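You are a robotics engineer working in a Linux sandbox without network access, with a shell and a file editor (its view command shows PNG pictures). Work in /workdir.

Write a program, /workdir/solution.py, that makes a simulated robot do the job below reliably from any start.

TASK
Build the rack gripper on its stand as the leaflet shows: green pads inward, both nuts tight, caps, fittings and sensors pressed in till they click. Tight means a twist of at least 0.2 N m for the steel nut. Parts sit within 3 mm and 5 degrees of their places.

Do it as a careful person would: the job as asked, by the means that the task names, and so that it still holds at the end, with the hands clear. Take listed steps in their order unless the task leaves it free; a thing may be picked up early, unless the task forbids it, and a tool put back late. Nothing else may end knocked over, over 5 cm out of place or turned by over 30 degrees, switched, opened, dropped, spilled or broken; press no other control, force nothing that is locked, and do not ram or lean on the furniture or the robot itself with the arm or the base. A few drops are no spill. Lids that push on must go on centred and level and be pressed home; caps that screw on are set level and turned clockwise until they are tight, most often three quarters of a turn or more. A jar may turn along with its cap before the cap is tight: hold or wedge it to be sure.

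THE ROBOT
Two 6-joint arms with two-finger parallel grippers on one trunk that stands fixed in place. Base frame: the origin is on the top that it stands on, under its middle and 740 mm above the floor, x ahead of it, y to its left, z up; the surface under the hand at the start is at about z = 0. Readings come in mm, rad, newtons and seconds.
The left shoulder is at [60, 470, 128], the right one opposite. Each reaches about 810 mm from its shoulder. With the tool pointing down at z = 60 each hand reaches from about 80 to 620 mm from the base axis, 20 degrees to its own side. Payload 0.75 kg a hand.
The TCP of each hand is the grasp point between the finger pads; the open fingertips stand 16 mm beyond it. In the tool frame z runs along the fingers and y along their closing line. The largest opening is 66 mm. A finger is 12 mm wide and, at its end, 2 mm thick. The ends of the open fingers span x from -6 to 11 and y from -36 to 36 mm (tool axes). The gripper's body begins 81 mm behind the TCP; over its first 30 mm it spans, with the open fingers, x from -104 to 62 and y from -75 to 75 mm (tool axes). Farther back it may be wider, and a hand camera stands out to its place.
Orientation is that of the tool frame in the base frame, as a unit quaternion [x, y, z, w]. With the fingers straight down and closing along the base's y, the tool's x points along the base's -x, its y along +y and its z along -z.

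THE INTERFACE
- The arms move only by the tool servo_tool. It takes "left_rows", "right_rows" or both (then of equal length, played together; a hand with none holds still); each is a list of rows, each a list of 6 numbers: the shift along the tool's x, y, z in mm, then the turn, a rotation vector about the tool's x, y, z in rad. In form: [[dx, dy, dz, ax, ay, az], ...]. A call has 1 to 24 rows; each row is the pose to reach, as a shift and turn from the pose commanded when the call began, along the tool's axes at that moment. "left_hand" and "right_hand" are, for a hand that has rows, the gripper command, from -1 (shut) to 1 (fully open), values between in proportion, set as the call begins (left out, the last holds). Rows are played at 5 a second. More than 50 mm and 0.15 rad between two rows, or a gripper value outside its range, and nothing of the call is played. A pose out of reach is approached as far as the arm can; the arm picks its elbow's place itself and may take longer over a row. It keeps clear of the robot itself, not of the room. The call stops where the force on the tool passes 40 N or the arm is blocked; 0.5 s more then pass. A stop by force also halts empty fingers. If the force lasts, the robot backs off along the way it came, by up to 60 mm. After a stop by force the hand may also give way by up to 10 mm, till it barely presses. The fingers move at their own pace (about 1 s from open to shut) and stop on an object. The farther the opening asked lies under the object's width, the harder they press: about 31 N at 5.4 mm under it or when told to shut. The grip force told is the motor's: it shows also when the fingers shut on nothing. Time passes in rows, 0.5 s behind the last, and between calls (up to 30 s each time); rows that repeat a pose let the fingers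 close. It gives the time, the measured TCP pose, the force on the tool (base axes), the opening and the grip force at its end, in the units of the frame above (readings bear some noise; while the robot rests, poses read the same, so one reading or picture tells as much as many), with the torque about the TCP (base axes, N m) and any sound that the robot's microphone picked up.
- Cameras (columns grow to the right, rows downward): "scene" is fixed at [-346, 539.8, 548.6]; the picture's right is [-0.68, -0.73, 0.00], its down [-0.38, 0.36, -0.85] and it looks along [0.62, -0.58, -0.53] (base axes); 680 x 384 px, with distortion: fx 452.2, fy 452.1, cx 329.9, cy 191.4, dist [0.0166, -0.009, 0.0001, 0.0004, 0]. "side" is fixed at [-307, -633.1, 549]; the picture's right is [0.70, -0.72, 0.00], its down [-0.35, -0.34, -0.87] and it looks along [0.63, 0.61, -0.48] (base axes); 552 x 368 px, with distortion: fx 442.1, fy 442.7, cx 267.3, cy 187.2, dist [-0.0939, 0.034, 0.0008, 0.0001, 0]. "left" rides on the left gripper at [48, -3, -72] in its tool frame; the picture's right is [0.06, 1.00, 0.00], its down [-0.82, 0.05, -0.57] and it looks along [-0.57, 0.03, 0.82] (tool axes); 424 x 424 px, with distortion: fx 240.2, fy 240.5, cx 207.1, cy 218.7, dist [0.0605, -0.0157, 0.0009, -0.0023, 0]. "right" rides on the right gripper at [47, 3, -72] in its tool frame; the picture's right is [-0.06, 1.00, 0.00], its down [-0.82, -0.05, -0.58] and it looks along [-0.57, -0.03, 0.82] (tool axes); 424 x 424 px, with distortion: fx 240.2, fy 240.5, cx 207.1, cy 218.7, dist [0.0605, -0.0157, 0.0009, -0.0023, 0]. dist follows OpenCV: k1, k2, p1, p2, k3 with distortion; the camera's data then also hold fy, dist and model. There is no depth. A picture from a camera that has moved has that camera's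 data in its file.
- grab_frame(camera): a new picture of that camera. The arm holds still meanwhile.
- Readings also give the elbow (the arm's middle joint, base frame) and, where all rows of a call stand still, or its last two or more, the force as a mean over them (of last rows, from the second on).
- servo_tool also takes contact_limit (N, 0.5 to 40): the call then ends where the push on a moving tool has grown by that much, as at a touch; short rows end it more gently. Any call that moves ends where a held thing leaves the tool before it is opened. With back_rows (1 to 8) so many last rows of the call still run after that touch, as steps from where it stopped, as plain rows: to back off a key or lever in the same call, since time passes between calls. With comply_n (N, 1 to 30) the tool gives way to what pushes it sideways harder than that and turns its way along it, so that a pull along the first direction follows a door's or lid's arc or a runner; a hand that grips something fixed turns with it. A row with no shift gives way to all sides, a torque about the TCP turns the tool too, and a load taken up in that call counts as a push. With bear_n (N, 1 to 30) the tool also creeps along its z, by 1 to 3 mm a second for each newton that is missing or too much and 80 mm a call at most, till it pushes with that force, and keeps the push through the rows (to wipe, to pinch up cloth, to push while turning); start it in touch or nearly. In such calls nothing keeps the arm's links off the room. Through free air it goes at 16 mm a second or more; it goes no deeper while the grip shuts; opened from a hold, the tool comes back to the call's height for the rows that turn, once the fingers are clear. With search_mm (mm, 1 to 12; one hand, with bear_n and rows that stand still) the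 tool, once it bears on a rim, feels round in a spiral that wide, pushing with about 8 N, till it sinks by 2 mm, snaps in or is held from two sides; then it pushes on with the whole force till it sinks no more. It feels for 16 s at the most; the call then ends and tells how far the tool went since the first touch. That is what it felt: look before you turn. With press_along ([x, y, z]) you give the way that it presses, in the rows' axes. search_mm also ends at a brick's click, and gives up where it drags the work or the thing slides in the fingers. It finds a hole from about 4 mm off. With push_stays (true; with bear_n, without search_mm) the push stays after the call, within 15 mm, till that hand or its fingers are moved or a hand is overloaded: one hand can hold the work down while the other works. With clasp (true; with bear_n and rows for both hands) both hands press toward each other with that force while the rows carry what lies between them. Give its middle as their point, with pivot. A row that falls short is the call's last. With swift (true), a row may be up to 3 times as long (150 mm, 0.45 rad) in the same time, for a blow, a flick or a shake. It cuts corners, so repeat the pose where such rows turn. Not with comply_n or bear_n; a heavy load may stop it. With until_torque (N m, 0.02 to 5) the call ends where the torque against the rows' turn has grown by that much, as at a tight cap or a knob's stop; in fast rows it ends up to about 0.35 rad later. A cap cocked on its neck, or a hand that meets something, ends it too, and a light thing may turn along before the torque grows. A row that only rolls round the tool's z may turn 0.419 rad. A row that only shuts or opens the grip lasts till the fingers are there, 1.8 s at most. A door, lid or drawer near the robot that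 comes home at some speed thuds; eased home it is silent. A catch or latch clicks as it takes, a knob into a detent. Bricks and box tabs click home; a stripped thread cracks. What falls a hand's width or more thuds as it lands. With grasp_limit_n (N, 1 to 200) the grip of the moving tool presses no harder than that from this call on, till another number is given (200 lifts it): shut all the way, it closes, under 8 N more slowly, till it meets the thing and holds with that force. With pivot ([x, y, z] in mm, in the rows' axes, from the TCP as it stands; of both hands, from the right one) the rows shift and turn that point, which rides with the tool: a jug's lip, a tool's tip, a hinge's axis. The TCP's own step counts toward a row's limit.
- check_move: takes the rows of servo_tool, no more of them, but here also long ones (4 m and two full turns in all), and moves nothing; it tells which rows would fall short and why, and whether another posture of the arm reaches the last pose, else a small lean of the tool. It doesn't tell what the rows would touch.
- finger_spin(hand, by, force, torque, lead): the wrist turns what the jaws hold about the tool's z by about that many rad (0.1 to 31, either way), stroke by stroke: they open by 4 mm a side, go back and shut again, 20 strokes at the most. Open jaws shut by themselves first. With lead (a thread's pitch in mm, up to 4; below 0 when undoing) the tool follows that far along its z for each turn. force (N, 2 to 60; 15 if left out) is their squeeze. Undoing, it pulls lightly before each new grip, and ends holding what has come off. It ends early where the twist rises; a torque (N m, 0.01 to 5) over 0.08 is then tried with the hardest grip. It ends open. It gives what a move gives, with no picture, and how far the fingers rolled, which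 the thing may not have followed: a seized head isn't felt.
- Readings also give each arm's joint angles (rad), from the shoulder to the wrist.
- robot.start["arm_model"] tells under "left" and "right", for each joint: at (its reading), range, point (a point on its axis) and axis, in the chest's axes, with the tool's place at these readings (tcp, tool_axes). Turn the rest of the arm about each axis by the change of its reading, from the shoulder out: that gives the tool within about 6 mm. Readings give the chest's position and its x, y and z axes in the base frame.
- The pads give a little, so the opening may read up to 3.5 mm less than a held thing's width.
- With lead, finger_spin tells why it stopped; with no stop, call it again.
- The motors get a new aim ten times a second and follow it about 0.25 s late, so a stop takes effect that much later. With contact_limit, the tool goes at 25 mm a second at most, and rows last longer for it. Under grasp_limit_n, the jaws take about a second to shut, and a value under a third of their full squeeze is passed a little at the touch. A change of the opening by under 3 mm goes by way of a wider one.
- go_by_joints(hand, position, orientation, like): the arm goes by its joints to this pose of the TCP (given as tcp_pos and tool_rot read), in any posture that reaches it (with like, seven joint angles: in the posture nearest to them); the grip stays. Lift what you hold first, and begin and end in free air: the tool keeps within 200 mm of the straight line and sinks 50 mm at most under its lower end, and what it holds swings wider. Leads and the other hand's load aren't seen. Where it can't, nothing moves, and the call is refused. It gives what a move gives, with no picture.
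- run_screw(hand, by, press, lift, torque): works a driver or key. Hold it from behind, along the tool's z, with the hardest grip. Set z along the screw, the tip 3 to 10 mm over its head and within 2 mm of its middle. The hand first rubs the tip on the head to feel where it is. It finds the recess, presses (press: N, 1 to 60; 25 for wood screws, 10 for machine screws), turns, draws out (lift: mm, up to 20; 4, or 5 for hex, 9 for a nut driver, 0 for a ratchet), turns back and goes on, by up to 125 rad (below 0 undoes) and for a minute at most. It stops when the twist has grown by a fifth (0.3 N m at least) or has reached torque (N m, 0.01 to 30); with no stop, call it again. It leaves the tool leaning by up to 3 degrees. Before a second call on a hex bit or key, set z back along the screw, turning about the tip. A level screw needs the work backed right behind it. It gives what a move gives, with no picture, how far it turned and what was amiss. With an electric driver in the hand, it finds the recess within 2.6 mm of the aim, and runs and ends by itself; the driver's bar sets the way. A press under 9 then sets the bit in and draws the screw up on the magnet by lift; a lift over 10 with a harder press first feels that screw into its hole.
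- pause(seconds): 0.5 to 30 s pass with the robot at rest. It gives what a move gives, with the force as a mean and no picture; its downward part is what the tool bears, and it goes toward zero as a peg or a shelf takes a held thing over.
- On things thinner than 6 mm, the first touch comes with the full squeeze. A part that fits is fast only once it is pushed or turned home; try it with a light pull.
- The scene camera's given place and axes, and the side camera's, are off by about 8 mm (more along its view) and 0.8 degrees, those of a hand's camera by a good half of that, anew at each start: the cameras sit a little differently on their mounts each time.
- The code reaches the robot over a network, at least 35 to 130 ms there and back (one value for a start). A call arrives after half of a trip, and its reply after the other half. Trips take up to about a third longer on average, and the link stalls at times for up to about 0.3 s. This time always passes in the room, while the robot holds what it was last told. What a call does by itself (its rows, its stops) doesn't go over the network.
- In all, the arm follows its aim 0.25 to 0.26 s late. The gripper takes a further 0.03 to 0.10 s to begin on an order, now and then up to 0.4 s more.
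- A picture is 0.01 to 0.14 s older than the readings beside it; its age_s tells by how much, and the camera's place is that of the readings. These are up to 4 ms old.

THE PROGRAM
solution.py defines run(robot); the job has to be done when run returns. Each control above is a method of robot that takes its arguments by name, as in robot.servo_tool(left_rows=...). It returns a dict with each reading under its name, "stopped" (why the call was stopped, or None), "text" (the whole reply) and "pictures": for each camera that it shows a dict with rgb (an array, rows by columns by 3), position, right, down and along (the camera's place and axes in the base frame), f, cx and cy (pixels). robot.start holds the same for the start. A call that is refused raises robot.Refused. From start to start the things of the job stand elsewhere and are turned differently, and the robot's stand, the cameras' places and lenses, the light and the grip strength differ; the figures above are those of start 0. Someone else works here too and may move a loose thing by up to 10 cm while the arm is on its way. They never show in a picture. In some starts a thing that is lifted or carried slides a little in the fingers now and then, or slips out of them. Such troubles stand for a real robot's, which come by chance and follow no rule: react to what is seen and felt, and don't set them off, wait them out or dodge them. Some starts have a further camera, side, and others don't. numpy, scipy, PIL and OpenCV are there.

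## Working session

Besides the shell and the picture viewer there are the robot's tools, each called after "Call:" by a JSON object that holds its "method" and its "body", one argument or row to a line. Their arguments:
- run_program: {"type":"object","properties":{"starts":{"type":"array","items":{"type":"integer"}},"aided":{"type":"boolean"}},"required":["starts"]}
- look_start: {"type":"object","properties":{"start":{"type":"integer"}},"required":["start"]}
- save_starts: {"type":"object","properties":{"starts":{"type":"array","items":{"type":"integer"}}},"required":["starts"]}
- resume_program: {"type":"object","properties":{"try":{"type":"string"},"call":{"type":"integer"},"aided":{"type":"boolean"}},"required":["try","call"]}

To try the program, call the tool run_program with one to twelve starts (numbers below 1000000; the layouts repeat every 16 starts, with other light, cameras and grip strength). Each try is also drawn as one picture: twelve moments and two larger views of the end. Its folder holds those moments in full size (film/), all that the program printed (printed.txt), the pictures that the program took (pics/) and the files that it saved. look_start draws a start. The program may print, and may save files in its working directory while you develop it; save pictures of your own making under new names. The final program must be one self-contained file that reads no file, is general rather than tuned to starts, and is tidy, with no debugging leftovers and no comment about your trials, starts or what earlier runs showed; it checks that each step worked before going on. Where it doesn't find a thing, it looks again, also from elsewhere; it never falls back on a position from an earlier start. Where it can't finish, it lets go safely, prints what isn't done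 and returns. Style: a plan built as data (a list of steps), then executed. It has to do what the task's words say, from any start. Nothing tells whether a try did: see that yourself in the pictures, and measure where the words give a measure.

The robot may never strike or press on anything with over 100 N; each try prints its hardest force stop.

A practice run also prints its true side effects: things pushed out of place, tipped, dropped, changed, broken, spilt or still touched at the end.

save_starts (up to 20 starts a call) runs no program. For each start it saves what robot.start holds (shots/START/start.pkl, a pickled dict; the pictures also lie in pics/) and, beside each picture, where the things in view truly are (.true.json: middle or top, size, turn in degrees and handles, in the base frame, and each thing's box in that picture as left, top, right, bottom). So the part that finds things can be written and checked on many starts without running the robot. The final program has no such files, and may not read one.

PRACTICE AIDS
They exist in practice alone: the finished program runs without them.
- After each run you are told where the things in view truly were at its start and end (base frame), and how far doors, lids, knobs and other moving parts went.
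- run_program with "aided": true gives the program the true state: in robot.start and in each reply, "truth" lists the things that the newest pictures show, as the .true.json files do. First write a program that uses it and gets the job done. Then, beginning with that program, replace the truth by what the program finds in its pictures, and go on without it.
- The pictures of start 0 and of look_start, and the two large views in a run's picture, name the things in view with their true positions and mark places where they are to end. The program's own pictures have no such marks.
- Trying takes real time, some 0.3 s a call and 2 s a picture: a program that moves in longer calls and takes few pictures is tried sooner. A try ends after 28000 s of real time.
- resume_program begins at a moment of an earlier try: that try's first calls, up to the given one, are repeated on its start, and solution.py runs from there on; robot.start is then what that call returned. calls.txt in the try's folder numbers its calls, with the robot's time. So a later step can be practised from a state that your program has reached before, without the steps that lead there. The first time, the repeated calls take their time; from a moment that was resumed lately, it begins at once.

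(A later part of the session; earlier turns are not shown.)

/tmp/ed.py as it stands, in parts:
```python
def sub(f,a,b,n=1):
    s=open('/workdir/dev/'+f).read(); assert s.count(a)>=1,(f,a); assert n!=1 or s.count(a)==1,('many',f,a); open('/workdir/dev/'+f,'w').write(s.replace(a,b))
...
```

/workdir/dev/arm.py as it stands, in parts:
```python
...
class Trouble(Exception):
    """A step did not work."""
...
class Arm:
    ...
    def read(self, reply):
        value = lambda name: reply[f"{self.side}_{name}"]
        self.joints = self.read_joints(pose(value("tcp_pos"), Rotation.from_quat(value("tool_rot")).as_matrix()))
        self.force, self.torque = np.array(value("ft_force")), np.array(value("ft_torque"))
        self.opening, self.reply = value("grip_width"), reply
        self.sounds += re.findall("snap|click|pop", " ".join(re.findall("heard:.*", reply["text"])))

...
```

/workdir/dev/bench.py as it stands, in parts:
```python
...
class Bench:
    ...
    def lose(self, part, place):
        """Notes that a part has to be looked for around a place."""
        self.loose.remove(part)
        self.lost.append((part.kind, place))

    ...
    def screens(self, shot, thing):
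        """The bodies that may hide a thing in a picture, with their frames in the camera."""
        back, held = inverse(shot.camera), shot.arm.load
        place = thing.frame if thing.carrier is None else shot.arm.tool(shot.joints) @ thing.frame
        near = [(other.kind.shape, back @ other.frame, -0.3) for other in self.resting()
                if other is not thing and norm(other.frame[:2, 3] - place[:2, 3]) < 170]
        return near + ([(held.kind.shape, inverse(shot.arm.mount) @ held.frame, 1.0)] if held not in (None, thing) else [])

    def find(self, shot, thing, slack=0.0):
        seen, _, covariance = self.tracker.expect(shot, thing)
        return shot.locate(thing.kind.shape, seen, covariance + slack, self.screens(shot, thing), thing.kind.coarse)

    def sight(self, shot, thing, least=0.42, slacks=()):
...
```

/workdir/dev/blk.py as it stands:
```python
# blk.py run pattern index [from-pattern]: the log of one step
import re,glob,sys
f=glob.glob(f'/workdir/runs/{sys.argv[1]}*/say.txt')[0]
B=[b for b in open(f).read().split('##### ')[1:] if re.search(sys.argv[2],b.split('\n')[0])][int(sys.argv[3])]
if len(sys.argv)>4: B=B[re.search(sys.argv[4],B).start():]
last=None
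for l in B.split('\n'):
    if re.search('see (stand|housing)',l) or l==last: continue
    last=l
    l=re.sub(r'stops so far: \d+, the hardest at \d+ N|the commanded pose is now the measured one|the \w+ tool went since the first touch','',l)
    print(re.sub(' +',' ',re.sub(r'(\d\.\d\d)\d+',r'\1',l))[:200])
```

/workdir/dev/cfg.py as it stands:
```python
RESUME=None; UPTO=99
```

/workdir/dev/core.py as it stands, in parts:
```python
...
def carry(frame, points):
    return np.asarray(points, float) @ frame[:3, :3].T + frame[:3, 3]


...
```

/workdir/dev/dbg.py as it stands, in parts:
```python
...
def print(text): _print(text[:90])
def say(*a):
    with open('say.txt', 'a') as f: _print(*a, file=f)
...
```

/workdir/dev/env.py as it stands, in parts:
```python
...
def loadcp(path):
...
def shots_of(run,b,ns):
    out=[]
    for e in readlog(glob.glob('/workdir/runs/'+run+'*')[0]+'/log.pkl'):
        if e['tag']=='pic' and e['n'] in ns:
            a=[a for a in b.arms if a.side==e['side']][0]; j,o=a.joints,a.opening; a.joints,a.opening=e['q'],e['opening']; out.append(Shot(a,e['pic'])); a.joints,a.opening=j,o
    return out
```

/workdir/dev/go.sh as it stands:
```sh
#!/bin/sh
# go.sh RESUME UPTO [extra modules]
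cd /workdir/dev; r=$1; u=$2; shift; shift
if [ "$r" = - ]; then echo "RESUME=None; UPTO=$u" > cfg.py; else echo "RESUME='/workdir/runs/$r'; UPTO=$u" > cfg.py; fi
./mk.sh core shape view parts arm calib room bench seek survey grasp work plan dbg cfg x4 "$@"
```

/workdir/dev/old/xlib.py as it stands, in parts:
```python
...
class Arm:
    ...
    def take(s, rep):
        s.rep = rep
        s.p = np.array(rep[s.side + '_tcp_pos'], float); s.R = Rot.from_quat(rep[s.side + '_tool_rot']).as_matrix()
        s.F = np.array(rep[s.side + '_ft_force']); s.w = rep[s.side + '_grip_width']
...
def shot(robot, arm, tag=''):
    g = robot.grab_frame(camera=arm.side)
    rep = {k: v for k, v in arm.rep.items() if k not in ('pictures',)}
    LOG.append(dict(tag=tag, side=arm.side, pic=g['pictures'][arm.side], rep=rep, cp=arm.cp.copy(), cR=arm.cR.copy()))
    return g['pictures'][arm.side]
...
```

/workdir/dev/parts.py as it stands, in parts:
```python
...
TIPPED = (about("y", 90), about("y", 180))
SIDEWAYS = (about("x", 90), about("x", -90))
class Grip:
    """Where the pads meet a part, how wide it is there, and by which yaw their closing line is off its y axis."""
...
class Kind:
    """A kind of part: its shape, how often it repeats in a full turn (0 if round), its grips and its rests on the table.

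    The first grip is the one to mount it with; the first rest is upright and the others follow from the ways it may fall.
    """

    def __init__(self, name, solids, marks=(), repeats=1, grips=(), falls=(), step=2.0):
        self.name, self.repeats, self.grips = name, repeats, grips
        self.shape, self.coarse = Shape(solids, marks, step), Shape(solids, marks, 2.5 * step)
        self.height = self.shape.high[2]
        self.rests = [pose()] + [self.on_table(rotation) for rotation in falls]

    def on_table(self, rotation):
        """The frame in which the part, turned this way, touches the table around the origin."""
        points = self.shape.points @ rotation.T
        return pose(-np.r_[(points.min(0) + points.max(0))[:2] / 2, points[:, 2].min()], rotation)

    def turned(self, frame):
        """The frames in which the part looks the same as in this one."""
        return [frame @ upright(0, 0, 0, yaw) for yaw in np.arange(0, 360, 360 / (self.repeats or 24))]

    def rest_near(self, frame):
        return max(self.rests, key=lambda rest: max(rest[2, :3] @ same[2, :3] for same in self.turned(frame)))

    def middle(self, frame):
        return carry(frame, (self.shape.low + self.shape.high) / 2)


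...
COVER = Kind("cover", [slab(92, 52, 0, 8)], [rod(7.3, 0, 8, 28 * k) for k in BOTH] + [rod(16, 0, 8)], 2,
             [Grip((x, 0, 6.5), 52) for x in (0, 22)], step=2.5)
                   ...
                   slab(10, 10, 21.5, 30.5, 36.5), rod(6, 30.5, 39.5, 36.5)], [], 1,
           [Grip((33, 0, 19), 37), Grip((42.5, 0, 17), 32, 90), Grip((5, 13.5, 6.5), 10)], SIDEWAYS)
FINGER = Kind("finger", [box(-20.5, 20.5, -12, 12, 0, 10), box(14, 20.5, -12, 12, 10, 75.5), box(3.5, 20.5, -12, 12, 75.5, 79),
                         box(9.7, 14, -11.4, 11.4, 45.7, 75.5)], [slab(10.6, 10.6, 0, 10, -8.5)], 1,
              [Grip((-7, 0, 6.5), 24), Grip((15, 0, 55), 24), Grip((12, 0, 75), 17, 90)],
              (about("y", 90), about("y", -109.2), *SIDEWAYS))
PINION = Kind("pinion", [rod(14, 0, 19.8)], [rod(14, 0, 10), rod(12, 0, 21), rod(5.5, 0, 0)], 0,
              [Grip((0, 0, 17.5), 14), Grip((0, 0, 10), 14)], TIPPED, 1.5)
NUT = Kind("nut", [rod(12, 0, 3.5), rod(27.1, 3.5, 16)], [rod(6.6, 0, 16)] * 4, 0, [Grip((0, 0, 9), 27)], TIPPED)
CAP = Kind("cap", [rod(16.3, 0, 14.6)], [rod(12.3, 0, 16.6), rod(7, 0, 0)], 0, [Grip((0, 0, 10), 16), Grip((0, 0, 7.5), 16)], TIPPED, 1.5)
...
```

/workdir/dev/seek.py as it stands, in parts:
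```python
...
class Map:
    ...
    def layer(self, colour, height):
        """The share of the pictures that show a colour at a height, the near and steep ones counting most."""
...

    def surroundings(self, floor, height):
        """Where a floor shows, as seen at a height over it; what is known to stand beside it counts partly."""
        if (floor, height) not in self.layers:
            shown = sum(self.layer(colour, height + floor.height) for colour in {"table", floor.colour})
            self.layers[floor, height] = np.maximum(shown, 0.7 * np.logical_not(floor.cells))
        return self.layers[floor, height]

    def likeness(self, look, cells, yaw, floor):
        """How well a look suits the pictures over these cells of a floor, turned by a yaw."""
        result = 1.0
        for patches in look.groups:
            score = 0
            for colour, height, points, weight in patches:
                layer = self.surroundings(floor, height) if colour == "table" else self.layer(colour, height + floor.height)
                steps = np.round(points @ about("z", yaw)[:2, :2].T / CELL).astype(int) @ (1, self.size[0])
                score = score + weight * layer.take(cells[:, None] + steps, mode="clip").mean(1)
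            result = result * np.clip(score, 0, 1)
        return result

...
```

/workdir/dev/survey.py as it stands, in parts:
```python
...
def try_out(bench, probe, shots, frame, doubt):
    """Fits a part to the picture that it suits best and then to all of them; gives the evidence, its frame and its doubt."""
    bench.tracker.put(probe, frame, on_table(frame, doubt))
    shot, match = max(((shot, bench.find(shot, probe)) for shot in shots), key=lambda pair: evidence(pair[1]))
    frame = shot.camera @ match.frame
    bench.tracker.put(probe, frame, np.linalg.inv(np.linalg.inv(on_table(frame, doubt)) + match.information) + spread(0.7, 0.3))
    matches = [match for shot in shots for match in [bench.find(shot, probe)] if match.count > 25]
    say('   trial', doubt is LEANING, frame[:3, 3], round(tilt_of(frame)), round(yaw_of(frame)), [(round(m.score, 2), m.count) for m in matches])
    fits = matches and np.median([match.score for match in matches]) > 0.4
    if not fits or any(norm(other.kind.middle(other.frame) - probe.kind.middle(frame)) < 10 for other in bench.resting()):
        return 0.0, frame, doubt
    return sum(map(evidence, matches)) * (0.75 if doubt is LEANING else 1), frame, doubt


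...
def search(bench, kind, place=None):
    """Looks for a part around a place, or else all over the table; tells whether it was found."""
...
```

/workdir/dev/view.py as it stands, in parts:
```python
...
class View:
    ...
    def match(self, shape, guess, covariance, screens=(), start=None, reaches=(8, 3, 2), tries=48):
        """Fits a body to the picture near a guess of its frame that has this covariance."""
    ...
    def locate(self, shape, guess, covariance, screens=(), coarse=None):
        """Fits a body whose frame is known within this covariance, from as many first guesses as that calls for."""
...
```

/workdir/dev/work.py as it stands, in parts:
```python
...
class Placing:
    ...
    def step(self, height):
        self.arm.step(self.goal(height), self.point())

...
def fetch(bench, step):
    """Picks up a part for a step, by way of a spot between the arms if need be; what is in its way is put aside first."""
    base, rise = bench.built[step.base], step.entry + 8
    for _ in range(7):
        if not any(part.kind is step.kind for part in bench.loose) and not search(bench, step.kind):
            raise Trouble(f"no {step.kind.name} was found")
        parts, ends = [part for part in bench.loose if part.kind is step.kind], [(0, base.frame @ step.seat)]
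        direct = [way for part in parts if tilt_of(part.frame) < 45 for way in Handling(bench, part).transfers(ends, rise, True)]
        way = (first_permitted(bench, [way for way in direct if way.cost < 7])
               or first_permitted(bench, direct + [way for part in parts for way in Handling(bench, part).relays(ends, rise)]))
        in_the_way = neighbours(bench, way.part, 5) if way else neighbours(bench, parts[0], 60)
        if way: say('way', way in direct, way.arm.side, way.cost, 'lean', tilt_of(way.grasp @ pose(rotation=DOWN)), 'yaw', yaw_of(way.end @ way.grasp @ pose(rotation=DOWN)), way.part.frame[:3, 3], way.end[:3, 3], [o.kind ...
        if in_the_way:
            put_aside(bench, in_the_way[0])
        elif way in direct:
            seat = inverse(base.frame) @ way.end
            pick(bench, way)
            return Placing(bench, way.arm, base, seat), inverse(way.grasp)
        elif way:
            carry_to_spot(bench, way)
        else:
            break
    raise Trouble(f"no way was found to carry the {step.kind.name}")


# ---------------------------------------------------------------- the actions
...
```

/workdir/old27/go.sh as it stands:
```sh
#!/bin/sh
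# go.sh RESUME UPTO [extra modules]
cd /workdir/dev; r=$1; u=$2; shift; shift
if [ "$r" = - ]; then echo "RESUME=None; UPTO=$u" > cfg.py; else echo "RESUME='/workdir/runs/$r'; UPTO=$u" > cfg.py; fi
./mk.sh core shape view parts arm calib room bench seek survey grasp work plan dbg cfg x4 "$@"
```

```bash
cd /workdir/dev; python3 blk.py 031_start147 "drop pinion" 0 | head -40; python3 blk.py 031_start148 "drop finger" 0 "way dropped" | grep -E "again|trial|ident|TRUTH|HEARD" | head -80
```

```text
drop pinion
 619 r rows 18 open 30 pad [ 85. -140.5 96.7] lag [-5 2 -3 0 5 -3] F [0.6 1.9 4.9] w 30.1 
 621 see pinion 0.35 n141 [-3.3 0.5 1. ] [-0.1 0.1 0. ]
TROUBLE the pinion is not where it was
 624 r rows 13 open 66 pad [ 55.5 -133.5 259. ] lag [-3 11 9 -1 -3 -2] F [-0.7 -5.9 -6.7] w 65.9 
 629 r rows 14 open 66 pad [ 64.9 -163.4 258.4] lag [-1 23 -4 -1 7 0] F [0.8 7.8 6.6] w 65.9 
 634 r rows 14 open 66 pad [ 98.9 -166.4 258.4] lag [ 2 21 -3 -4 7 8] F [1.1 9.1 6.5] w 65.9 
 639 r rows 14 open 66 pad [ 114. -137.4 256.1] lag [-2 25 3 -1 3 -2] F [ 3. 11.2 5.5] w 65.9 
again pinion 0.85 [ 82. -140. 10.5] 180.0 0.0
 644 r rows 23 open 66 pad [ 79. -189.1 96.7] lag [-2 -7 1 -2 6 -2] F [-0.2 0.7 5.2] w 65.9 
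 649 r rows 17 open 66 pad [ 127.9 -143.5 99.1] lag [ 2 -3 1 -4 1 4] F [-0.4 0.7 3.9] w 65.9 
 655 r rows 30 open 66 pad [ 34.3 -137.7 99.8] lag [ 0 0 -5 4 10 -4] F [-0.3 1.6 5.9] w 65.9 
 657 see pinion 0.44 n176 [1.9 1.4 0.2] [ 0. 0. -0.]
 657 see pinion 0.40 n175 [ 1.8 1.5 -1.1] [-0.2 0. -0. ]
 657 see pinion 0.35 n173 [1.5 0.4 0.6] [ 0.1 -0.1 -0. ]
 657 see pinion 0.44 n176 [0. 0.1 0.1] [0.1 0.1 0.1]
 657 see pinion 0.40 n175 [ 0.1 0.2 -1. ] [-0.2 -0.1 -0.1]
 657 see pinion 0.35 n173 [-0.6 -1. 0.8] [ 0.2 -0. -0.1]
 trial False [ 80.13 -138.61 20.83] 180 173 [(0.44, 176), (0.4, 175), (0.35, 173)]
 657 see pinion 0.51 n189 [0.2 1.9 0.5] [ 0. 0.1 -0. ]
 657 see pinion 0.56 n189 [-0.5 1.6 1.5] [0.2 0.1 0. ]
 657 see pinion 0.42 n189 [0.8 0.4 0.1] [-0.1 0. 0. ]
 657 see pinion 0.51 n189 [ 0.6 -0.2 -0.3] [-0.2 0.1 0.4]
 657 see pinion 0.56 n189 [0.4 0. 0.5] [ 0.2 -0.1 -0.3]
 657 see pinion 0.41 n189 [ 0.6 -1.1 -0.4] [-0.3 -0. 0.4]
 trial False [ 79.48 -138.38 1.45] 0 0 [(0.51, 189), (0.56, 189), (0.41, 189)]
 657 see pinion 0.30 n156 [ 0.4 0. -4.8] [-8. 0. 0.]
 657 see pinion 0.42 n182 [ 1.2 -0.2 3.7] [-3.7 0.1 0.1]
 657 see pinion 0.30 n189 [ 0.9 0.2 -5.4] [-4.4 0.1 0. ]
 657 see pinion 0.17 n145 [ 0.5 0.8 -2.6] [-0.3 0.1 0. ]
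 657 see pinion 0.43 n181 [ 0.5 -0. 0.4] [-0.1 0.2 0.1]
 657 see pinion 0.12 n189 [-0. 1.3 1. ] [ 0.1 -0. 0. ]
 trial False [ 84.79 -138.49 5.74] 90 178 [(0.17, 145), (0.43, 181), (0.12, 189)]
 657 see pinion 0.29 n157 [ 0.8 6.7 -3. ] [18.9 0. 0.1]
 657 see pinion 0.30 n184 [-0.7 0.4 1.5] [11.8 -0. -0.1]
 657 see pinion 0.23 n191 [-0.1 7. -2.3] [13.8 -0. 0. ]
 657 see pinion 0.15 n158 [-1.1 -1.3 -0.8] [ 0.1 -0.1 -0.1]
 657 see pinion 0.30 n184 [-0.3 0.1 -0.2] [ 0.1 -0. -0. ]
 657 see pinion 0.12 n191 [-0.4 1.6 -0.9] [-0.3 -0. 0.1]
 trial False [ 86.39 -134.65 7.66] 90 -168 [(0.15, 158), (0.3, 184), (0.12, 191)]
 TRUTH [([361.0, -76.0, 16.0], -142.0, 98), ([449.0, -353.0, 40.0], 1.0, 0)]
again finger 0.86 [382. -10. 12.] 90.0 180.0
 trial False [399.92 -38.42 11.81] 90 -179 [(0.28, 317), (0.27, 302), (0.32, 159)]
 trial False [359.4 -54.04 0.01] 0 -138 [(0.12, 154), (0.12, 191), (0.05, 216)]
 trial False [364.83 60.13 20.76] 90 -89 [(0.34, 257), (0.33, 251), (0.32, 133)]
 trial False [370.99 -24.77 20.44] 90 90 [(0.22, 248), (0.35, 249), (0.14, 161)]
 trial False [366.06 43.76 22.78] 109 90 [(0.12, 225), (0.34, 202), (0.16, 150)]
 trial False [399.8 -46.44 22.59] 109 -81 [(0.1, 248), (0.19, 227), (0.64, 74)]
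 trial False [365.36 -48.11 11.89] 90 -179 [(0.27, 226), (0.2, 226), (0.23, 228)]
 trial False [361.82 77.3 12.21] 90 0 [(0.34, 211), (0.42, 252), (0.26, 114)]
 trial False [396.3 52.04 12.14] 90 -178 [(0.23, 324), (0.25, 299), (0.21, 180)]
 trial False [393.36 -68.08 11.83] 90 46 [(0.15, 247), (0.12, 247), (0.07, 216)]
 trial True [398.76 -47.75 20.78] 79 -175 [(0.09, 297), (0.4, 305), (0.22, 168)]
 trial True [399.65 -44.58 32.11] 91 -174 [(0.13, 317), (0.45, 298), (0.25, 162)]
 trial True [398.49 -40.39 13.5 ] 77 -173 [(0.11, 297), (0.35, 294), (0.26, 126)]
 trial True [360.18 -62.15 -1.55] 15 -138 [(0.03, 201), (0.12, 164), (0.54, 191)]
again finger 0.79 [ 538. -218. 20.5] 90.0 -23.99
 trial False [ 502.08 -172.11 17.96] 90 0 [(0.12, 308), (0.14, 323), (0.47, 300)]
 trial False [ 513.76 -198.1 1.61] 1 93 [(0.19, 276), (0.46, 338), (0.35, 294)]
 trial False [ 510.97 -196.26 19.43] 90 0 [(0.25, 313), (0.25, 322), (0.48, 331)]
 trial False [ 588.45 -195.8 22.73] 90 -180 [(0.21, 328), (0.25, 335), (0.44, 338)]
 trial False [ 587.78 -195.65 19.02] 109 1 [(0.24, 238), (0.16, 247), (0.69, 194)]
 trial False [ 519.2 -196.18 18.2 ] 110 180 [(0.21, 248), (0.16, 250), (0.67, 227)]
 trial False [ 499.32 -188.5 10.1 ] 90 92 [(0.17, 315), (0.19, 323), (0.39, 306)]
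 trial False [ 587.43 -209.98 18.18] 91 -100 [(0.08, 291), (0.12, 261), (0.24, 302)]
 trial False [ 572.13 -177.07 24.22] 92 139 [(0.06, 295), (0.27, 321), (0.09, 270)]
 trial False [ 501.37 -199.88 18.75] 89 -87 [(0.25, 274), (0.35, 254), (0.18, 315)]
 trial True [ 505.98 -172.32 14.7 ] 96 -1 [(0.13, 304), (0.14, 320), (0.56, 329)]
 trial True [ 501.44 -172.25 21.03] 98 -1 [(0.13, 303), (0.13, 320), (0.54, 327)]
 trial True [ 508.96 -172.09 27.77] 81 -1 [(0.13, 306), (0.23, 341), (0.61, 304)]
 trial True [ 513.78 -197.68 7.9 ] 6 92 [(0.2, 257), (0.48, 342), (0.31, 271)]
again finger 0.79 [ 350. -186. 12.] 90.0 17.99
 trial False [ 370.65 -235.84 12.02] 90 0 [(0.09, 319), (0.29, 277), (0.1, 328)]
 trial False [ 381.08 -143.75 0.18] 0 38 [(0.13, 328), (0.03, 188), (0.1, 225)]
 trial False [ 309.47 -224.11 20.48] 90 -18 [(0.07, 296), (0.04, 303), (0.08, 283)]
 trial False [ 372.8 -269.35 20.4 ] 90 179 [(0.12, 167), (0.13, 174), (0.03, 276)]
 trial False [ 379.06 -228.41 22.62] 109 -84 [(0.06, 250), (0.28, 244), (0.05, 254)]
 trial False [ 378.75 -154.02 22.54] 109 84 [(0.07, 242), (0.29, 226), (0.08, 250)]
 trial False [ 364.36 -109.21 12.2 ] 90 -2 [(0.14, 326), (0.16, 269), (0.15, 323)]
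 trial False [ 340.65 -229.62 12.03] 90 163 [(0.1, 275), (0.05, 321), (0.08, 275)]
 trial False [ 370.65 -235.84 12.02] 90 0 [(0.09, 319), (0.29, 277), (0.1, 328)]
 trial False [ 356.97 -141.03 11.99] 90 -179 [(0.19, 275), (0.09, 328), (0.31, 255)]
 trial True [ 371.12 -228.98 12.17] 98 18 [(0.09, 315), (0.43, 301), (0.13, 330)]
 trial True [ 371.2 -237.54 12.36] 95 17 [(0.13, 317), (0.44, 301), (0.14, 330)]
 trial True [ 374.03 -229.08 16.06] 100 12 [(0.09, 315), (0.35, 290), (0.11, 331)]
 trial True [ 366.52 -121.01 28.3 ] 2 21 [(0.06, 328), (0.31, 177), (0.08, 236)]
again finger 0.77 [379.61 -56.85 39.5 ] 8.53e-07 -156.00
 trial False [370.93 -70.19 -0.02] 0 -150 [(0.24, 185), (0.04, 263), (0.05, 223)]
 trial False [369.91 -69.75 -0.07] 0 -140 [(0.29, 170), (0.05, 255), (0.04, 206)]
 trial False [ 357.55 -106.53 20.47] 90 41 [(0.25, 252), (0.05, 308), (0.1, 276)]
 trial False [393.41 -44.03 20.49] 90 -138 [(0.27, 185), (0.26, 177), (0.12, 165)]
 trial False [355.5 -44.4 22.54] 109 124 [(0.07, 215), (0.03, 195), (0.07, 192)]
 trial False [390.86 -73.41 22.63] 109 -34 [(0.08, 188), (0.09, 134), (0.02, 134)]
 trial False [359.81 -53.16 11.99] 90 -180 [(0.23, 140), (0.25, 223), (0.18, 142)]
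 trial False [372.62 44.03 12.29] 90 0 [(0.08, 218), (0.32, 261), (0.09, 243)]
 trial False [357.16 10.99 12.03] 90 -143 [(0.16, 211), (0.18, 267), (0.06, 205)]
 trial False [398.8 -55.36 12.02] 90 42 [(0.15, 263), (0.07, 265), (0.06, 262)]
 trial True [392.03 -33.39 -4.02] 36 -164 [(0.04, 232), (0.31, 276), (0.06, 206)]
 trial True [397.48 -38.18 4.17] 36 -163 [(0.04, 241), (0.26, 283), (0.08, 210)]
 trial True [355.71 -66.9 -2.04] 12 -140 [(0.53, 142), (0.04, 203), (0.02, 178)]
 trial True [366.54 -53.72 17.74] 33 -137 [(0.06, 254), (0.47, 233), (0.16, 266)]
again finger 0.89 [ 62. 266. 12.] 90.0 -18.00
 trial False [ 60.5 236.03 11.54] 90 -18 [(0.21, 229), (0.41, 210), (0.16, 260)]
 trial False [ 51.03 222.11 0.08] 0 -21 [(0.27, 128), (0.03, 122), (0.09, 216)]
 trial False [106.59 267.24 20.42] 90 -108 [(0.17, 157), (0.08, 141), (0.13, 125)]
 trial False [ 33.89 228.26 20.51] 90 23 [(0.14, 159), (0.04, 161), (0.1, 157)]
 trial False [ 95.24 270.99 22.73] 109 53 [(0.11, 174), (0.16, 188), (0.11, 183)]
 trial False [ 49.07 213.32 23.03] 109 -129 [(0.44, 186), (0.07, 151), (0.35, 189)]
 trial False [ 86.55 273.62 12.03] 90 -47 [(0.11, 261), (0.05, 184), (0.07, 238)]
 trial False [ 50.29 207.92 12.08] 90 125 [(0.09, 197), (0.05, 215), (0.12, 185)]
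 trial False [ 53.38 212.78 12.32] 90 -18 [(0.19, 225), (0.45, 185), (0.21, 224)]
 trial False [106.78 285.66 12.07] 90 162 [(0.24, 199), (0.38, 215), (0.28, 171)]
 trial True [ 58.55 206.79 23.35] 93 -21 [(0.37, 281), (0.12, 227), (0.26, 288)]
 trial True [ 56.7 213.45 15.55] 92 -19 [(0.18, 235), (0.43, 191), (0.18, 230)]
 trial True [ 62.92 234.1 10.87] 92 -25 [(0.19, 219), (0.41, 197), (0.16, 262)]
 trial True [ 42.6 231.63 -13.4 ] 21 -19 [(0.29, 227), (0.09, 195), (0.09, 221)]
again finger 0.86 [ 82. 314. 12.] 90.0 -18.00
 trial False [104.11 368.99 11.94] 90 -19 [(0.21, 227), (0.48, 192), (0.14, 226)]
 trial False [117.13 372.01 0.27] 0 37 [(0.06, 251), (0.09, 203), (0.04, 233)]
 trial False [105.06 285.75 20.52] 90 108 [(0.09, 237), (0.06, 163), (0.08, 234)]Exception ignored on flushing sys.stdout:
BrokenPipeError: [Errno 32] Broken pipe
```

View /workdir/runs/031_start148/film.png

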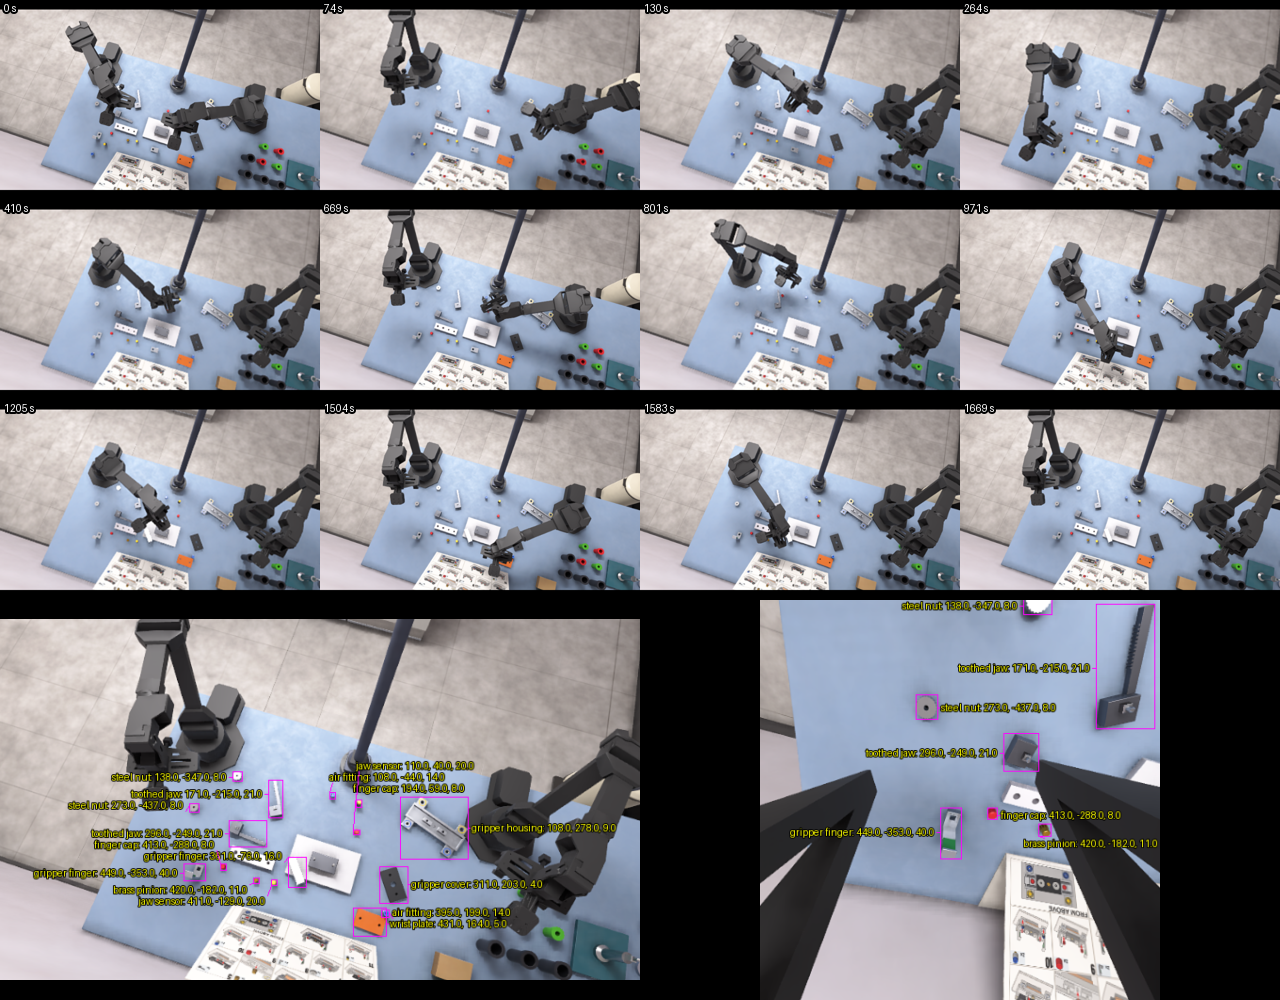

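```bash
cd /workdir/dev; python3 sv.py 031_start147 621 646 651 657 -z; grep -h "see pinion" ../runs/030*/say.txt | grep -v held | awk '{print $4}' | tr '\n' ' '; grep "found pinion" ../runs/031_start147/say.txt
```

```text
0.42 0.41 0.42 0.35 wide 0.35 0.48 0.49 0.52 0.50 wide 0.50 0.52 0.48 0.52 0.52 0.48 0.61 0.60 0.55 wide 0.55 0.41 0.48 0.52 0.43 wide 0.43 0.54 0.48 0.48 0.51 wide 0.51 0.41 0.44 0.46 0.42 wide 0.42 0.57 0.46 0.48 0.61 wide 0.61 0.50 0.42 0.50 0.42 wide 0.42 found pinion 0.74 [  84. -140.    0.] 0.0
```

View /workdir/v/o.png

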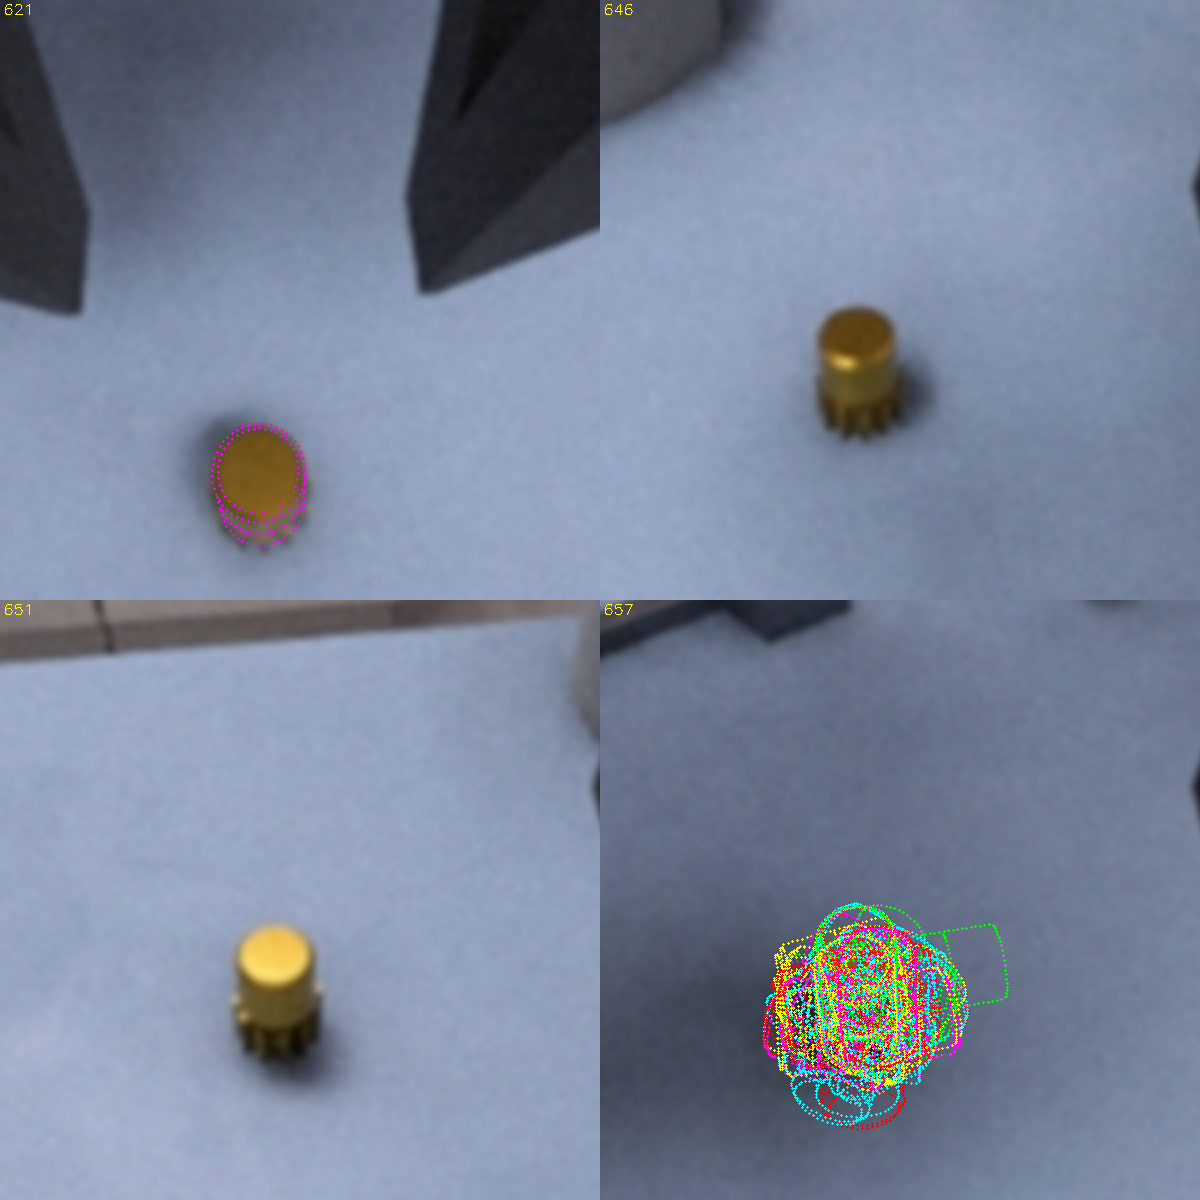

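```bash
cd /workdir/dev; cat > st6.py <<'EOF'
import re,glob,sys,collections,numpy as np
S=collections.defaultdict(list); C=collections.defaultdict(list)
for f in sum((glob.glob(f'/workdir/runs/{r}*/say.txt') for r in sys.argv[1:]),[]):
    for blk in open(f).read().split('##### ')[1:]:
        if 'again' in blk or 'TROUBLE' in blk: continue
        head=blk.split('\n')[0]
        for m in re.finditer(r'see ([a-z ]+?)( held)? (\d\.\d\d) n(\d+)',blk):
            if int(m[4])>=25 and m[1] in head: S[m[1],m[2] or ''].append(float(m[3]))
        for m in re.finditer(r'CHECK (\S+) (\d+)',blk): C[head.split(' ')[-1]].append(float(m[1]))
for k in sorted(S): print(k,len(S[k]),np.percentile(S[k],[0,2,10,50,90]).round(2))
for k in C: print('check',k,len(C[k]),np.percentile(C[k],[0,10,50,90]).round(2))
EOF
python3 st6.py 028 029 030
```

```text
('cap', '') 9 [0.69 0.7  0.74 0.79 0.84]
('cap', ' held') 14 [0.71 0.71 0.71 0.74 0.79]
('cover', '') 25 [0.6  0.6  0.65 0.74 0.79]
('cover', ' held') 38 [0.59 0.59 0.61 0.67 0.76]
('finger', '') 72 [0.51 0.53 0.6  0.71 0.77]
('finger', ' held') 106 [0.51 0.53 0.55 0.69 0.75]
('fitting', '') 27 [0.49 0.5  0.51 0.56 0.63]
('fitting', ' held') 46 [0.52 0.52 0.55 0.61 0.68]
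('housing', '') 66 [0.64 0.64 0.65 0.69 0.74]
('housing', ' held') 94 [0.29 0.41 0.63 0.66 0.72]
('jaw', '') 262 [0.4  0.42 0.47 0.55 0.62]
('jaw', ' held') 298 [0.15 0.34 0.43 0.54 0.61]
('nut', '') 171 [0.42 0.47 0.49 0.57 0.61]
('nut', ' held') 76 [0.33 0.34 0.38 0.52 0.6 ]
('pinion', '') 86 [0.35 0.38 0.42 0.48 0.55]
('pinion', ' held') 164 [0.08 0.39 0.43 0.49 0.57]
('sensor', '') 25 [0.48 0.48 0.51 0.64 0.7 ]
('sensor', ' held') 28 [0.46 0.46 0.54 0.68 0.73]
('stand', '') 22 [0.61 0.63 0.66 0.71 0.74]
('wrist plate', '') 71 [0.72 0.73 0.76 0.85 0.92]
('wrist plate', ' held') 116 [0.73 0.74 0.78 0.82 0.88]
check plate 14 [0.73 0.76 0.82 0.88]
check pinion 17 [0.39 0.45 0.51 0.55]
check jaw 36 [0.47 0.51 0.6  0.66]
check housing 11 [0.65 0.66 0.69 0.74]
check cover 5 [0.62 0.65 0.7  0.78]
check nut 10 [0.59 0.6  0.62 0.63]
check finger 11 [0.65 0.7  0.73 0.78]
check cap 10 [0.56 0.56 0.59 0.63]
check fitting 5 [0.58 0.58 0.59 0.62]
check sensor 4 [0.55 0.57 0.64 0.71]
```

```bash
cd /workdir/dev; cat /tmp/ed.py; cat t14.py; python3 - <<'EOF'
exec(open('/tmp/ed.py').read())
sub('parts.py','''    The first grip is the one to mount it with; the first rest is upright and the others follow from the ways it may fall.
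''','''    The first grip is the one to mount it with; the first rest is upright and the others follow from the ways it may fall.
    A part with teeth shows only a share of the edges of its plain shape.
''')
sub('parts.py','''falls=(), step=2.0):
        self.name, self.repeats, self.grips = name, repeats, grips''','''falls=(), step=2.0, share=1.0):
        self.name, self.repeats, self.grips, self.share = name, repeats, grips, share''')
sub('parts.py','''Grip((0, 0, 10), 14)], TIPPED, 1.5)''','''Grip((0, 0, 10), 14)], TIPPED, 1.5, 0.8)''')
sub('parts.py','''Grip((5, 13.5, 6.5), 10)], SIDEWAYS)''','''Grip((5, 13.5, 6.5), 10)], SIDEWAYS, share=0.9)''')
sub('bench.py','''        return shot.locate(thing.kind.shape, seen, covariance + slack, self.screens(shot, thing), thing.kind.coarse)
''','''        match = shot.locate(thing.kind.shape, seen, covariance + slack, self.screens(shot, thing), thing.kind.coarse)
        match.score /= thing.kind.share
        return match
''')
sub('seek.py','''    def surroundings(self, floor, height):
        """Where a floor shows, as seen at a height over it; what is known to stand beside it counts partly."""
        if (floor, height) not in self.layers:
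            shown = sum(self.layer(colour, height + floor.height) for colour in {"table", floor.colour})
            self.layers[floor, height] = np.maximum(shown, 0.7 * np.logical_not(floor.cells))
        return self.layers[floor, height]
''','''    def over(self, floor, colour, height):
        """A layer at a height over a floor, whose own colour counts as table; where other things stand it counts partly."""
        if (floor, colour, height) not in self.layers:
            taken, shown = np.logical_not(floor.cells), self.layer(colour, height + floor.height)
            if colour != "table":
                shown = np.minimum(shown, 1 - 0.6 * taken)
            else:
                shown = np.maximum(shown + self.layer(floor.colour, height + floor.height) * (floor.colour != "table"), 0.7 * taken)
            self.layers[floor, colour, height] = shown
        return self.layers[floor, colour, height]
''')
sub('seek.py','''                layer = self.surroundings(floor, height) if colour == "table" else self.layer(colour, height + floor.height)
''','')
sub('seek.py','''weight * layer.take(''','''weight * self.over(floor, colour, height).take(''')
sub('survey.py','''    fits = matches and np.median([match.score for match in matches]) > 0.4
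''','''    fits = matches and np.median([match.score for match in matches]) > 0.4 and carry(frame, probe.kind.shape.points)[:, 2].min() > -6
''')
sub('work.py','''        else:
            break
    raise Trouble(f"no way was found to carry the {step.kind.name}")''','''        else:
            bench.misses.append(step.kind.middle(parts[0].frame)[:2])
            bench.lose(parts[0], step.kind.middle(parts[0].frame))
            break
    raise Trouble(f"no way was found to carry the {step.kind.name}")''')
EOF
cat st4.py | head -30
```

```text
def sub(f,a,b,n=1):
    s=open('/workdir/dev/'+f).read(); assert s.count(a)>=1,(f,a); assert n!=1 or s.count(a)==1,('many',f,a); open('/workdir/dev/'+f,'w').write(s.replace(a,b))
def between(f,a,b,new):
    s=open('/workdir/dev/'+f).read(); i=s.index(a); j=s.index(b,i+1) if b else len(s); open('/workdir/dev/'+f,'w').write(s[:i]+new+s[j:])
# offline identify on logged close pictures
exec(open('/workdir/dev/env.py').read())
for run,cp,kind,far,near in (('030_start142',521,COVER,range(521,543),(547,552,558)),('030_start144',1289,CAP,range(1289,1311),(1314,1319,1324))):
    b=loadcp(f'{run}/cp_{cp}.pkl'); b.loose=[p for p in b.loose if p.carrier is None]
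    for a in b.arms: a.load=None
    F=shots_of(run,b,far); N=shots_of(run,b,near); print(run,len(F),len(N))
    look_at=lambda *a: iter(F); look_closely=lambda *a: iter(N); t=time.time()
    print(search(b,kind,np.array([430,70,0.])),time.time()-t)
exec(open('/workdir/dev/env.py').read())
P=pickle.load(open('/tmp/plays.pkl','rb'))
def feats(q,j):
    u,f,w,t=Arm.links(q); az=np.array([np.cos(q[0]),np.sin(q[0])]); rw=w[:2,3]@az; re=f[:2,3]@az; rt=t[:2,3]@az
    return {1:[rw/100,re/100,(rt-rw)/100],2:[(rw-re)/100,(rt-rw)/100],4:[(rt-rw)/100]}.get(j,[])
for j in range(6):
  X=[];Y=[];G=[]
  for run,L in P.items():
    for side in ('left','right'):
        ok=False
        for e in L:
            if e['side']!=side: continue
            if 'bear_n' in e['options'] or not e['ok']: ok=True; continue
            if not ok or e['options'] or len(e['rows'])>8: continue
            d=e['q']-e['q0']
            if abs(d[j])<0.008 or abs(d[j])>0.3: continue
            x=[1]+feats(e['q'],j); s=np.sign(d[j])
            X.append(x+[-s*v for v in x[:2]]); Y.append((e['q']-e['aim'])[j]*1e3); G.append(run+side)
  X=np.array(X);Y=np.array(Y);G=np.array(G); w=np.ones(len(Y))
  for _ in range(5):
      c=np.linalg.lstsq(X*w[:,None],Y*w,rcond=None)[0]; r=Y-X@c; w=1/np.sqrt(1+(r/5)**2)
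  m=np.array([np.median(r[G==g]) for g in sorted(set(G)) if (G==g).sum()>6]+[0])
  print(j,len(Y),c,'mad',round(1.48*np.median(np.abs(r)),1),'per-arm offsets sd',m.std().round(1),m.min().round(1),m.max().round(1))
```

```bash
cd /workdir/dev; cat t13.py; grep -n "cp call\|checkpoint" ../runs/031_start148/say.txt | head -12; python3 blk.py 031_start148 "drop finger" 0 | grep -E "^ [0-9]+ [lr] rows|again|dropped" | head -40
```

```text
exec(open('/workdir/dev/env.py').read())
def show(w): return f"{w.arm.side[0]} c{w.cost:.1f} g{w.part.kind.grips.index(w.grip)} lean {180-tilt_of(w.end@w.grasp):.0f} yaw {wrap(yaw_of(w.end@w.grasp@pose(rotation=DOWN))-yaw_of(b.built['housing'].frame)):.0f}"
b=loadcp('027_start113/cp_896.pkl' if len(sys.argv)<2 else sys.argv[1]); print(list(b.built))
S=b.built['stand'].frame.copy()
for sx,sy in ((265,-10),(365,-10),(365,40),(265,40)):
  sh=pose((sx-b.built['stand'].frame[0,3],sy-b.built['stand'].frame[1,3],0))
  for t in b.built.values(): t.frame=sh@t.frame
  b.fixtures=b.fixtures[:4]+[(s,sh@f) for s,f in b.fixtures[4:]]
  print(sx,sy)
  for step in PLAN:
    if step.action is plug_in:
        p=Thing(step.kind); p.frame=upright(140,0); b.loose=[p]
        d=Handling(b,p).transfers([(0,b.built[step.base].frame@step.seat)],step.entry+8,True)
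        w=d[0]; tool=w.end@w.grasp; cl=clearance(carry(tool,finger_skins(w.grip.width-1)[finger_skins(w.grip.width-1)[:,2]<0]),b.bodies(p))
        print('  ',step.name,[show(w) for w in d[:3]],round(cl,1))
83:== checkpoint survey call 162 time 194.6
188:== checkpoint trouble call 230 time 294.4
442:== checkpoint trouble call 386 time 525.3
779:== checkpoint trouble call 546 time 770.7
1481:== checkpoint trouble call 761 time 1097.7
1972:== checkpoint trouble call 979 time 1417.1
1973:== checkpoint trouble call 979 time 1417.1
1976:== checkpoint trouble call 980 time 1417.1
1977:== checkpoint trouble call 980 time 1417.1
1980:== checkpoint trouble call 981 time 1417.1
2160:== checkpoint trouble call 1041 time 1574.7
2332:== checkpoint trouble call 1101 time 1652.8
 654 l rows 30 pad [247.9 399.7 258.5] lag [-6 6 4 2 0 -3] F [ 2.4 -2.2 0.2] w 65.5 
 657 r rows 21 open 40 pad [427.3 -27.5 92.3] lag [ 2 4 14 0 2 3] F [-3.1 -2. 2. ] w 40.0 
 660 r rows 8 pad [424.8 -21.2 38.6] lag [-3 6 -5 5 9 -6] F [3.5 3.1 4.1] w 40.0 
 661 r rows 2 pad [424.5 -20.3 33.8] lag [ -1 10 -13 -4 16 1] F [4.5 4.1 4.3] w 40.0 
 664 r rows 2 pad [425.8 -20.5 29. ] lag [ -1 13 -16 2 17 4] F [1.9 3. 4.1] w 40.0 
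 665 r rows 3 pad [425.2 -21.3 18.1] lag [-1 4 0 -6 3 3] F [2.9 2.6 4.6] w 40.0 
 666 r rows 3 pad [424.3 -21.1 5.1] lag [-1 7 0 -6 11 3] F [-3.5 -3.7 2.8] w 40.0 
 667 r rows 2 pad [425.5 -19. 5. ] lag [-1 6 3 -2 2 3] F [3.5 5.8 4.9] w 40.0 
 668 r rows 2 pad [424.9 -19.7 3.7] lag [ 0 8 4 4 -8 1] F [-1. -0.1 4.1] w 39.9 
 671 r rows 6 open 0 pad [421.3 -19.6 3.8] lag [4 8 3 4 5 3] F [-3.8 -2.9 5. ] w 23.2 
 672 r rows 8 pad [421.9 -22.1 25.6] lag [ 2 57 8 0 1 0] F [ 0.2 -1.9 -7.1] w 23.2 
 675 r rows 12 pad [415.1 -29.8 122.3] lag [-1 48 11 2 -7 -4] F [11.6 14.5 -0.9] w 23.2 
 676 r rows 4 open 34 pad [413.4 -43.6 121.2] lag [-4 3 16 5 -2 1] F [-16.7 -21.2 -7. ] w 34.4 heard: thud
way dropped 100
 681 r rows 30 open 66 pad [344.7 -88.1 258. ] lag [-2 33 -7 -1 9 -5] F [ 1.5 1.5 -0.1] w 66.0 
 686 r rows 14 open 66 pad [350.2 -97.7 261.3] lag [-3 6 0 1 9 -2] F [-7.2 -8.5 -4.3] w 66.0 
 691 r rows 15 open 66 pad [ 374. -116.8 263. ] lag [-2 2 1 2 3 2] F [0.2 0.5 5.1] w 66.0 
 696 r rows 15 open 66 pad [ 382.8 -121.7 261.5] lag [-2 7 -1 1 11 3] F [-7.4 -7.5 -4. ] w 66.0 
again finger 0.86 [382. -10. 12.] 90.0 180.0
 701 r rows 15 open 66 pad [410.5 -46.2 104.4] lag [ 1 10 6 -1 12 10] F [-16.3 -15.9 -3.7] w 66.0 
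 706 r rows 12 open 66 pad [390.5 -57.7 98.1] lag [-1 10 1 -3 4 1] F [4.3 5.2 4.6] w 66.0 
 711 r rows 18 open 66 pad [370. -68.2 104.8] lag [-2 7 0 -2 6 4] F [-3.4 -4.9 1.7] w 66.0 
again finger 0.79 [ 538. -218. 20.5] 90.0 -23.99
 717 r rows 27 open 66 pad [ 496.3 -241.6 108.6] lag [-2 12 -5 -1 12 1] F [0.7 0.3 4.4] w 66.0 
 722 r rows 12 open 66 pad [ 523.8 -264.1 110.3] lag [-1 3 0 -3 4 1] F [3. 1.5 5.3] w 66.0 
 727 r rows 18 open 66 pad [ 492.4 -205. 109.6] lag [0 1 3 2 2 5] F [3. 2.1 5.3] w 66.0 
again finger 0.79 [ 350. -186. 12.] 90.0 17.99
 732 r rows 14 open 66 pad [ 316.4 -219.3 98.8] lag [-2 1 -6 4 8 -2] F [0.1 1.1 6.3] w 66.0 
 737 r rows 18 open 66 pad [ 383.1 -220. 100.9] lag [ 0 5 -8 -3 11 0] F [2.7 1.1 4.7] w 66.0 
 743 r rows 30 open 66 pad [ 317.1 -153.4 100.7] lag [-2 0 0 2 3 -3] F [1.4 3. 6.1] w 66.0 
again finger 0.77 [379.61 -56.85 39.5 ] 8.53e-07 -156.00
 748 r rows 19 open 66 pad [351.4 -94.5 124.7] lag [-1 26 2 -1 3 2] F [6. 6.1 0.4] w 66.0 
 753 r rows 17 open 66 pad [418.3 -86.3 134.2] lag [ -2 21 -14 -1 13 2] F [7.5 5.5 5.3] w 66.0 
 759 r rows 29 open 66 pad [343.1 -28. 131.5] lag [ -2 30 -16 2 15 -9] F [ 5.5 12.5 5.3] w 66.0 
 763 r rows 19 pad [ 248.6 -401. 258.5] lag [-4 9 0 1 2 -3] F [ 4.1 -0.9 3.5] w 66.0 
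 766 l rows 14 open 66 pad [268.3 38.7 249.3] lag [ 1 3 11 1 6 4] F [-6.4 12.8 -5. ] w 65.5 
 771 l rows 21 open 66 pad [308.4 58.7 250.6] lag [ 1 5 3 -3 9 2] F [-6.5 9.7 -3. ] w 65.5 
 776 l rows 17 open 66 pad [321.2 19. 191.5] lag [ 1 11 2 0 10 2] F [-10.5 18.1 -6.4] w 65.5 
 781 l rows 23 open 66 pad [303.2 16. 190.8] lag [0 4 9 1 3 0] F [-4.8 7.7 -0.7] w 65.5 
 786 l rows 23 open 66 pad [290.8 3.7 192. ] lag [ 0 4 4 0 5 -2] F [-2.4 4.2 0.9] w 65.5 
```

```bash
cd /workdir/dev; cat > t15.py <<'EOF'
exec(open('/workdir/dev/env.py').read())
def say(*a):
    if 'trial' not in a[0] or '-v' in sys.argv: print(*a)
for run,cp,kind,far,near,at in (('031_start148',761,FINGER,range(677,699),(750,755,761),(413,-43,100.)),('030_start142',521,COVER,range(521,543),(547,552,558),(430,70,0.)),('030_start144',1289,CAP,range(1289,1311),(1314,1319,1324),(430,70,0.))):
    b=loadcp(f'{run}/cp_{cp}.pkl'); b.loose=[p for p in b.loose if p.carrier is None]; b.misses=[]
    for a in b.arms: a.load=None
    F=shots_of(run,b,far); N=shots_of(run,b,near); print(run,len(F),len(N))
    look_at=lambda *a: iter(F); look_closely=lambda *a: iter(N); t=time.time()
    print(search(b,kind,np.array(at)),time.time()-t)
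EOF
python3 t15.py; ./go.sh - 99
```

```text
031_start148 4 3
again finger 0.56 [385.32 -59.2   39.5 ] 0.0 -131.99999999999997
again finger 0.53 [ 542.  -218.    20.5] 90.0 162.0
identified finger [ 541.91 -213.5    31.63] 86.01217999541441 164.9883199592957
True 13.378190994262695
030_start142 4 3
again cover 0.88 [418.  86.   4.] 0.0 138.0
identified cover [418.84  82.53  10.96] 8.340412603820871 135.37803338641243
True 5.796011209487915
030_start144 4 3
again cap 0.7 [479.99  50.     8.3 ] 0.0 0.0
identified cap [488.22  49.51   6.73] 89.12759085980112 178.1158065879192
True 6.63530158996582
2158 /workdir/solution.py
```

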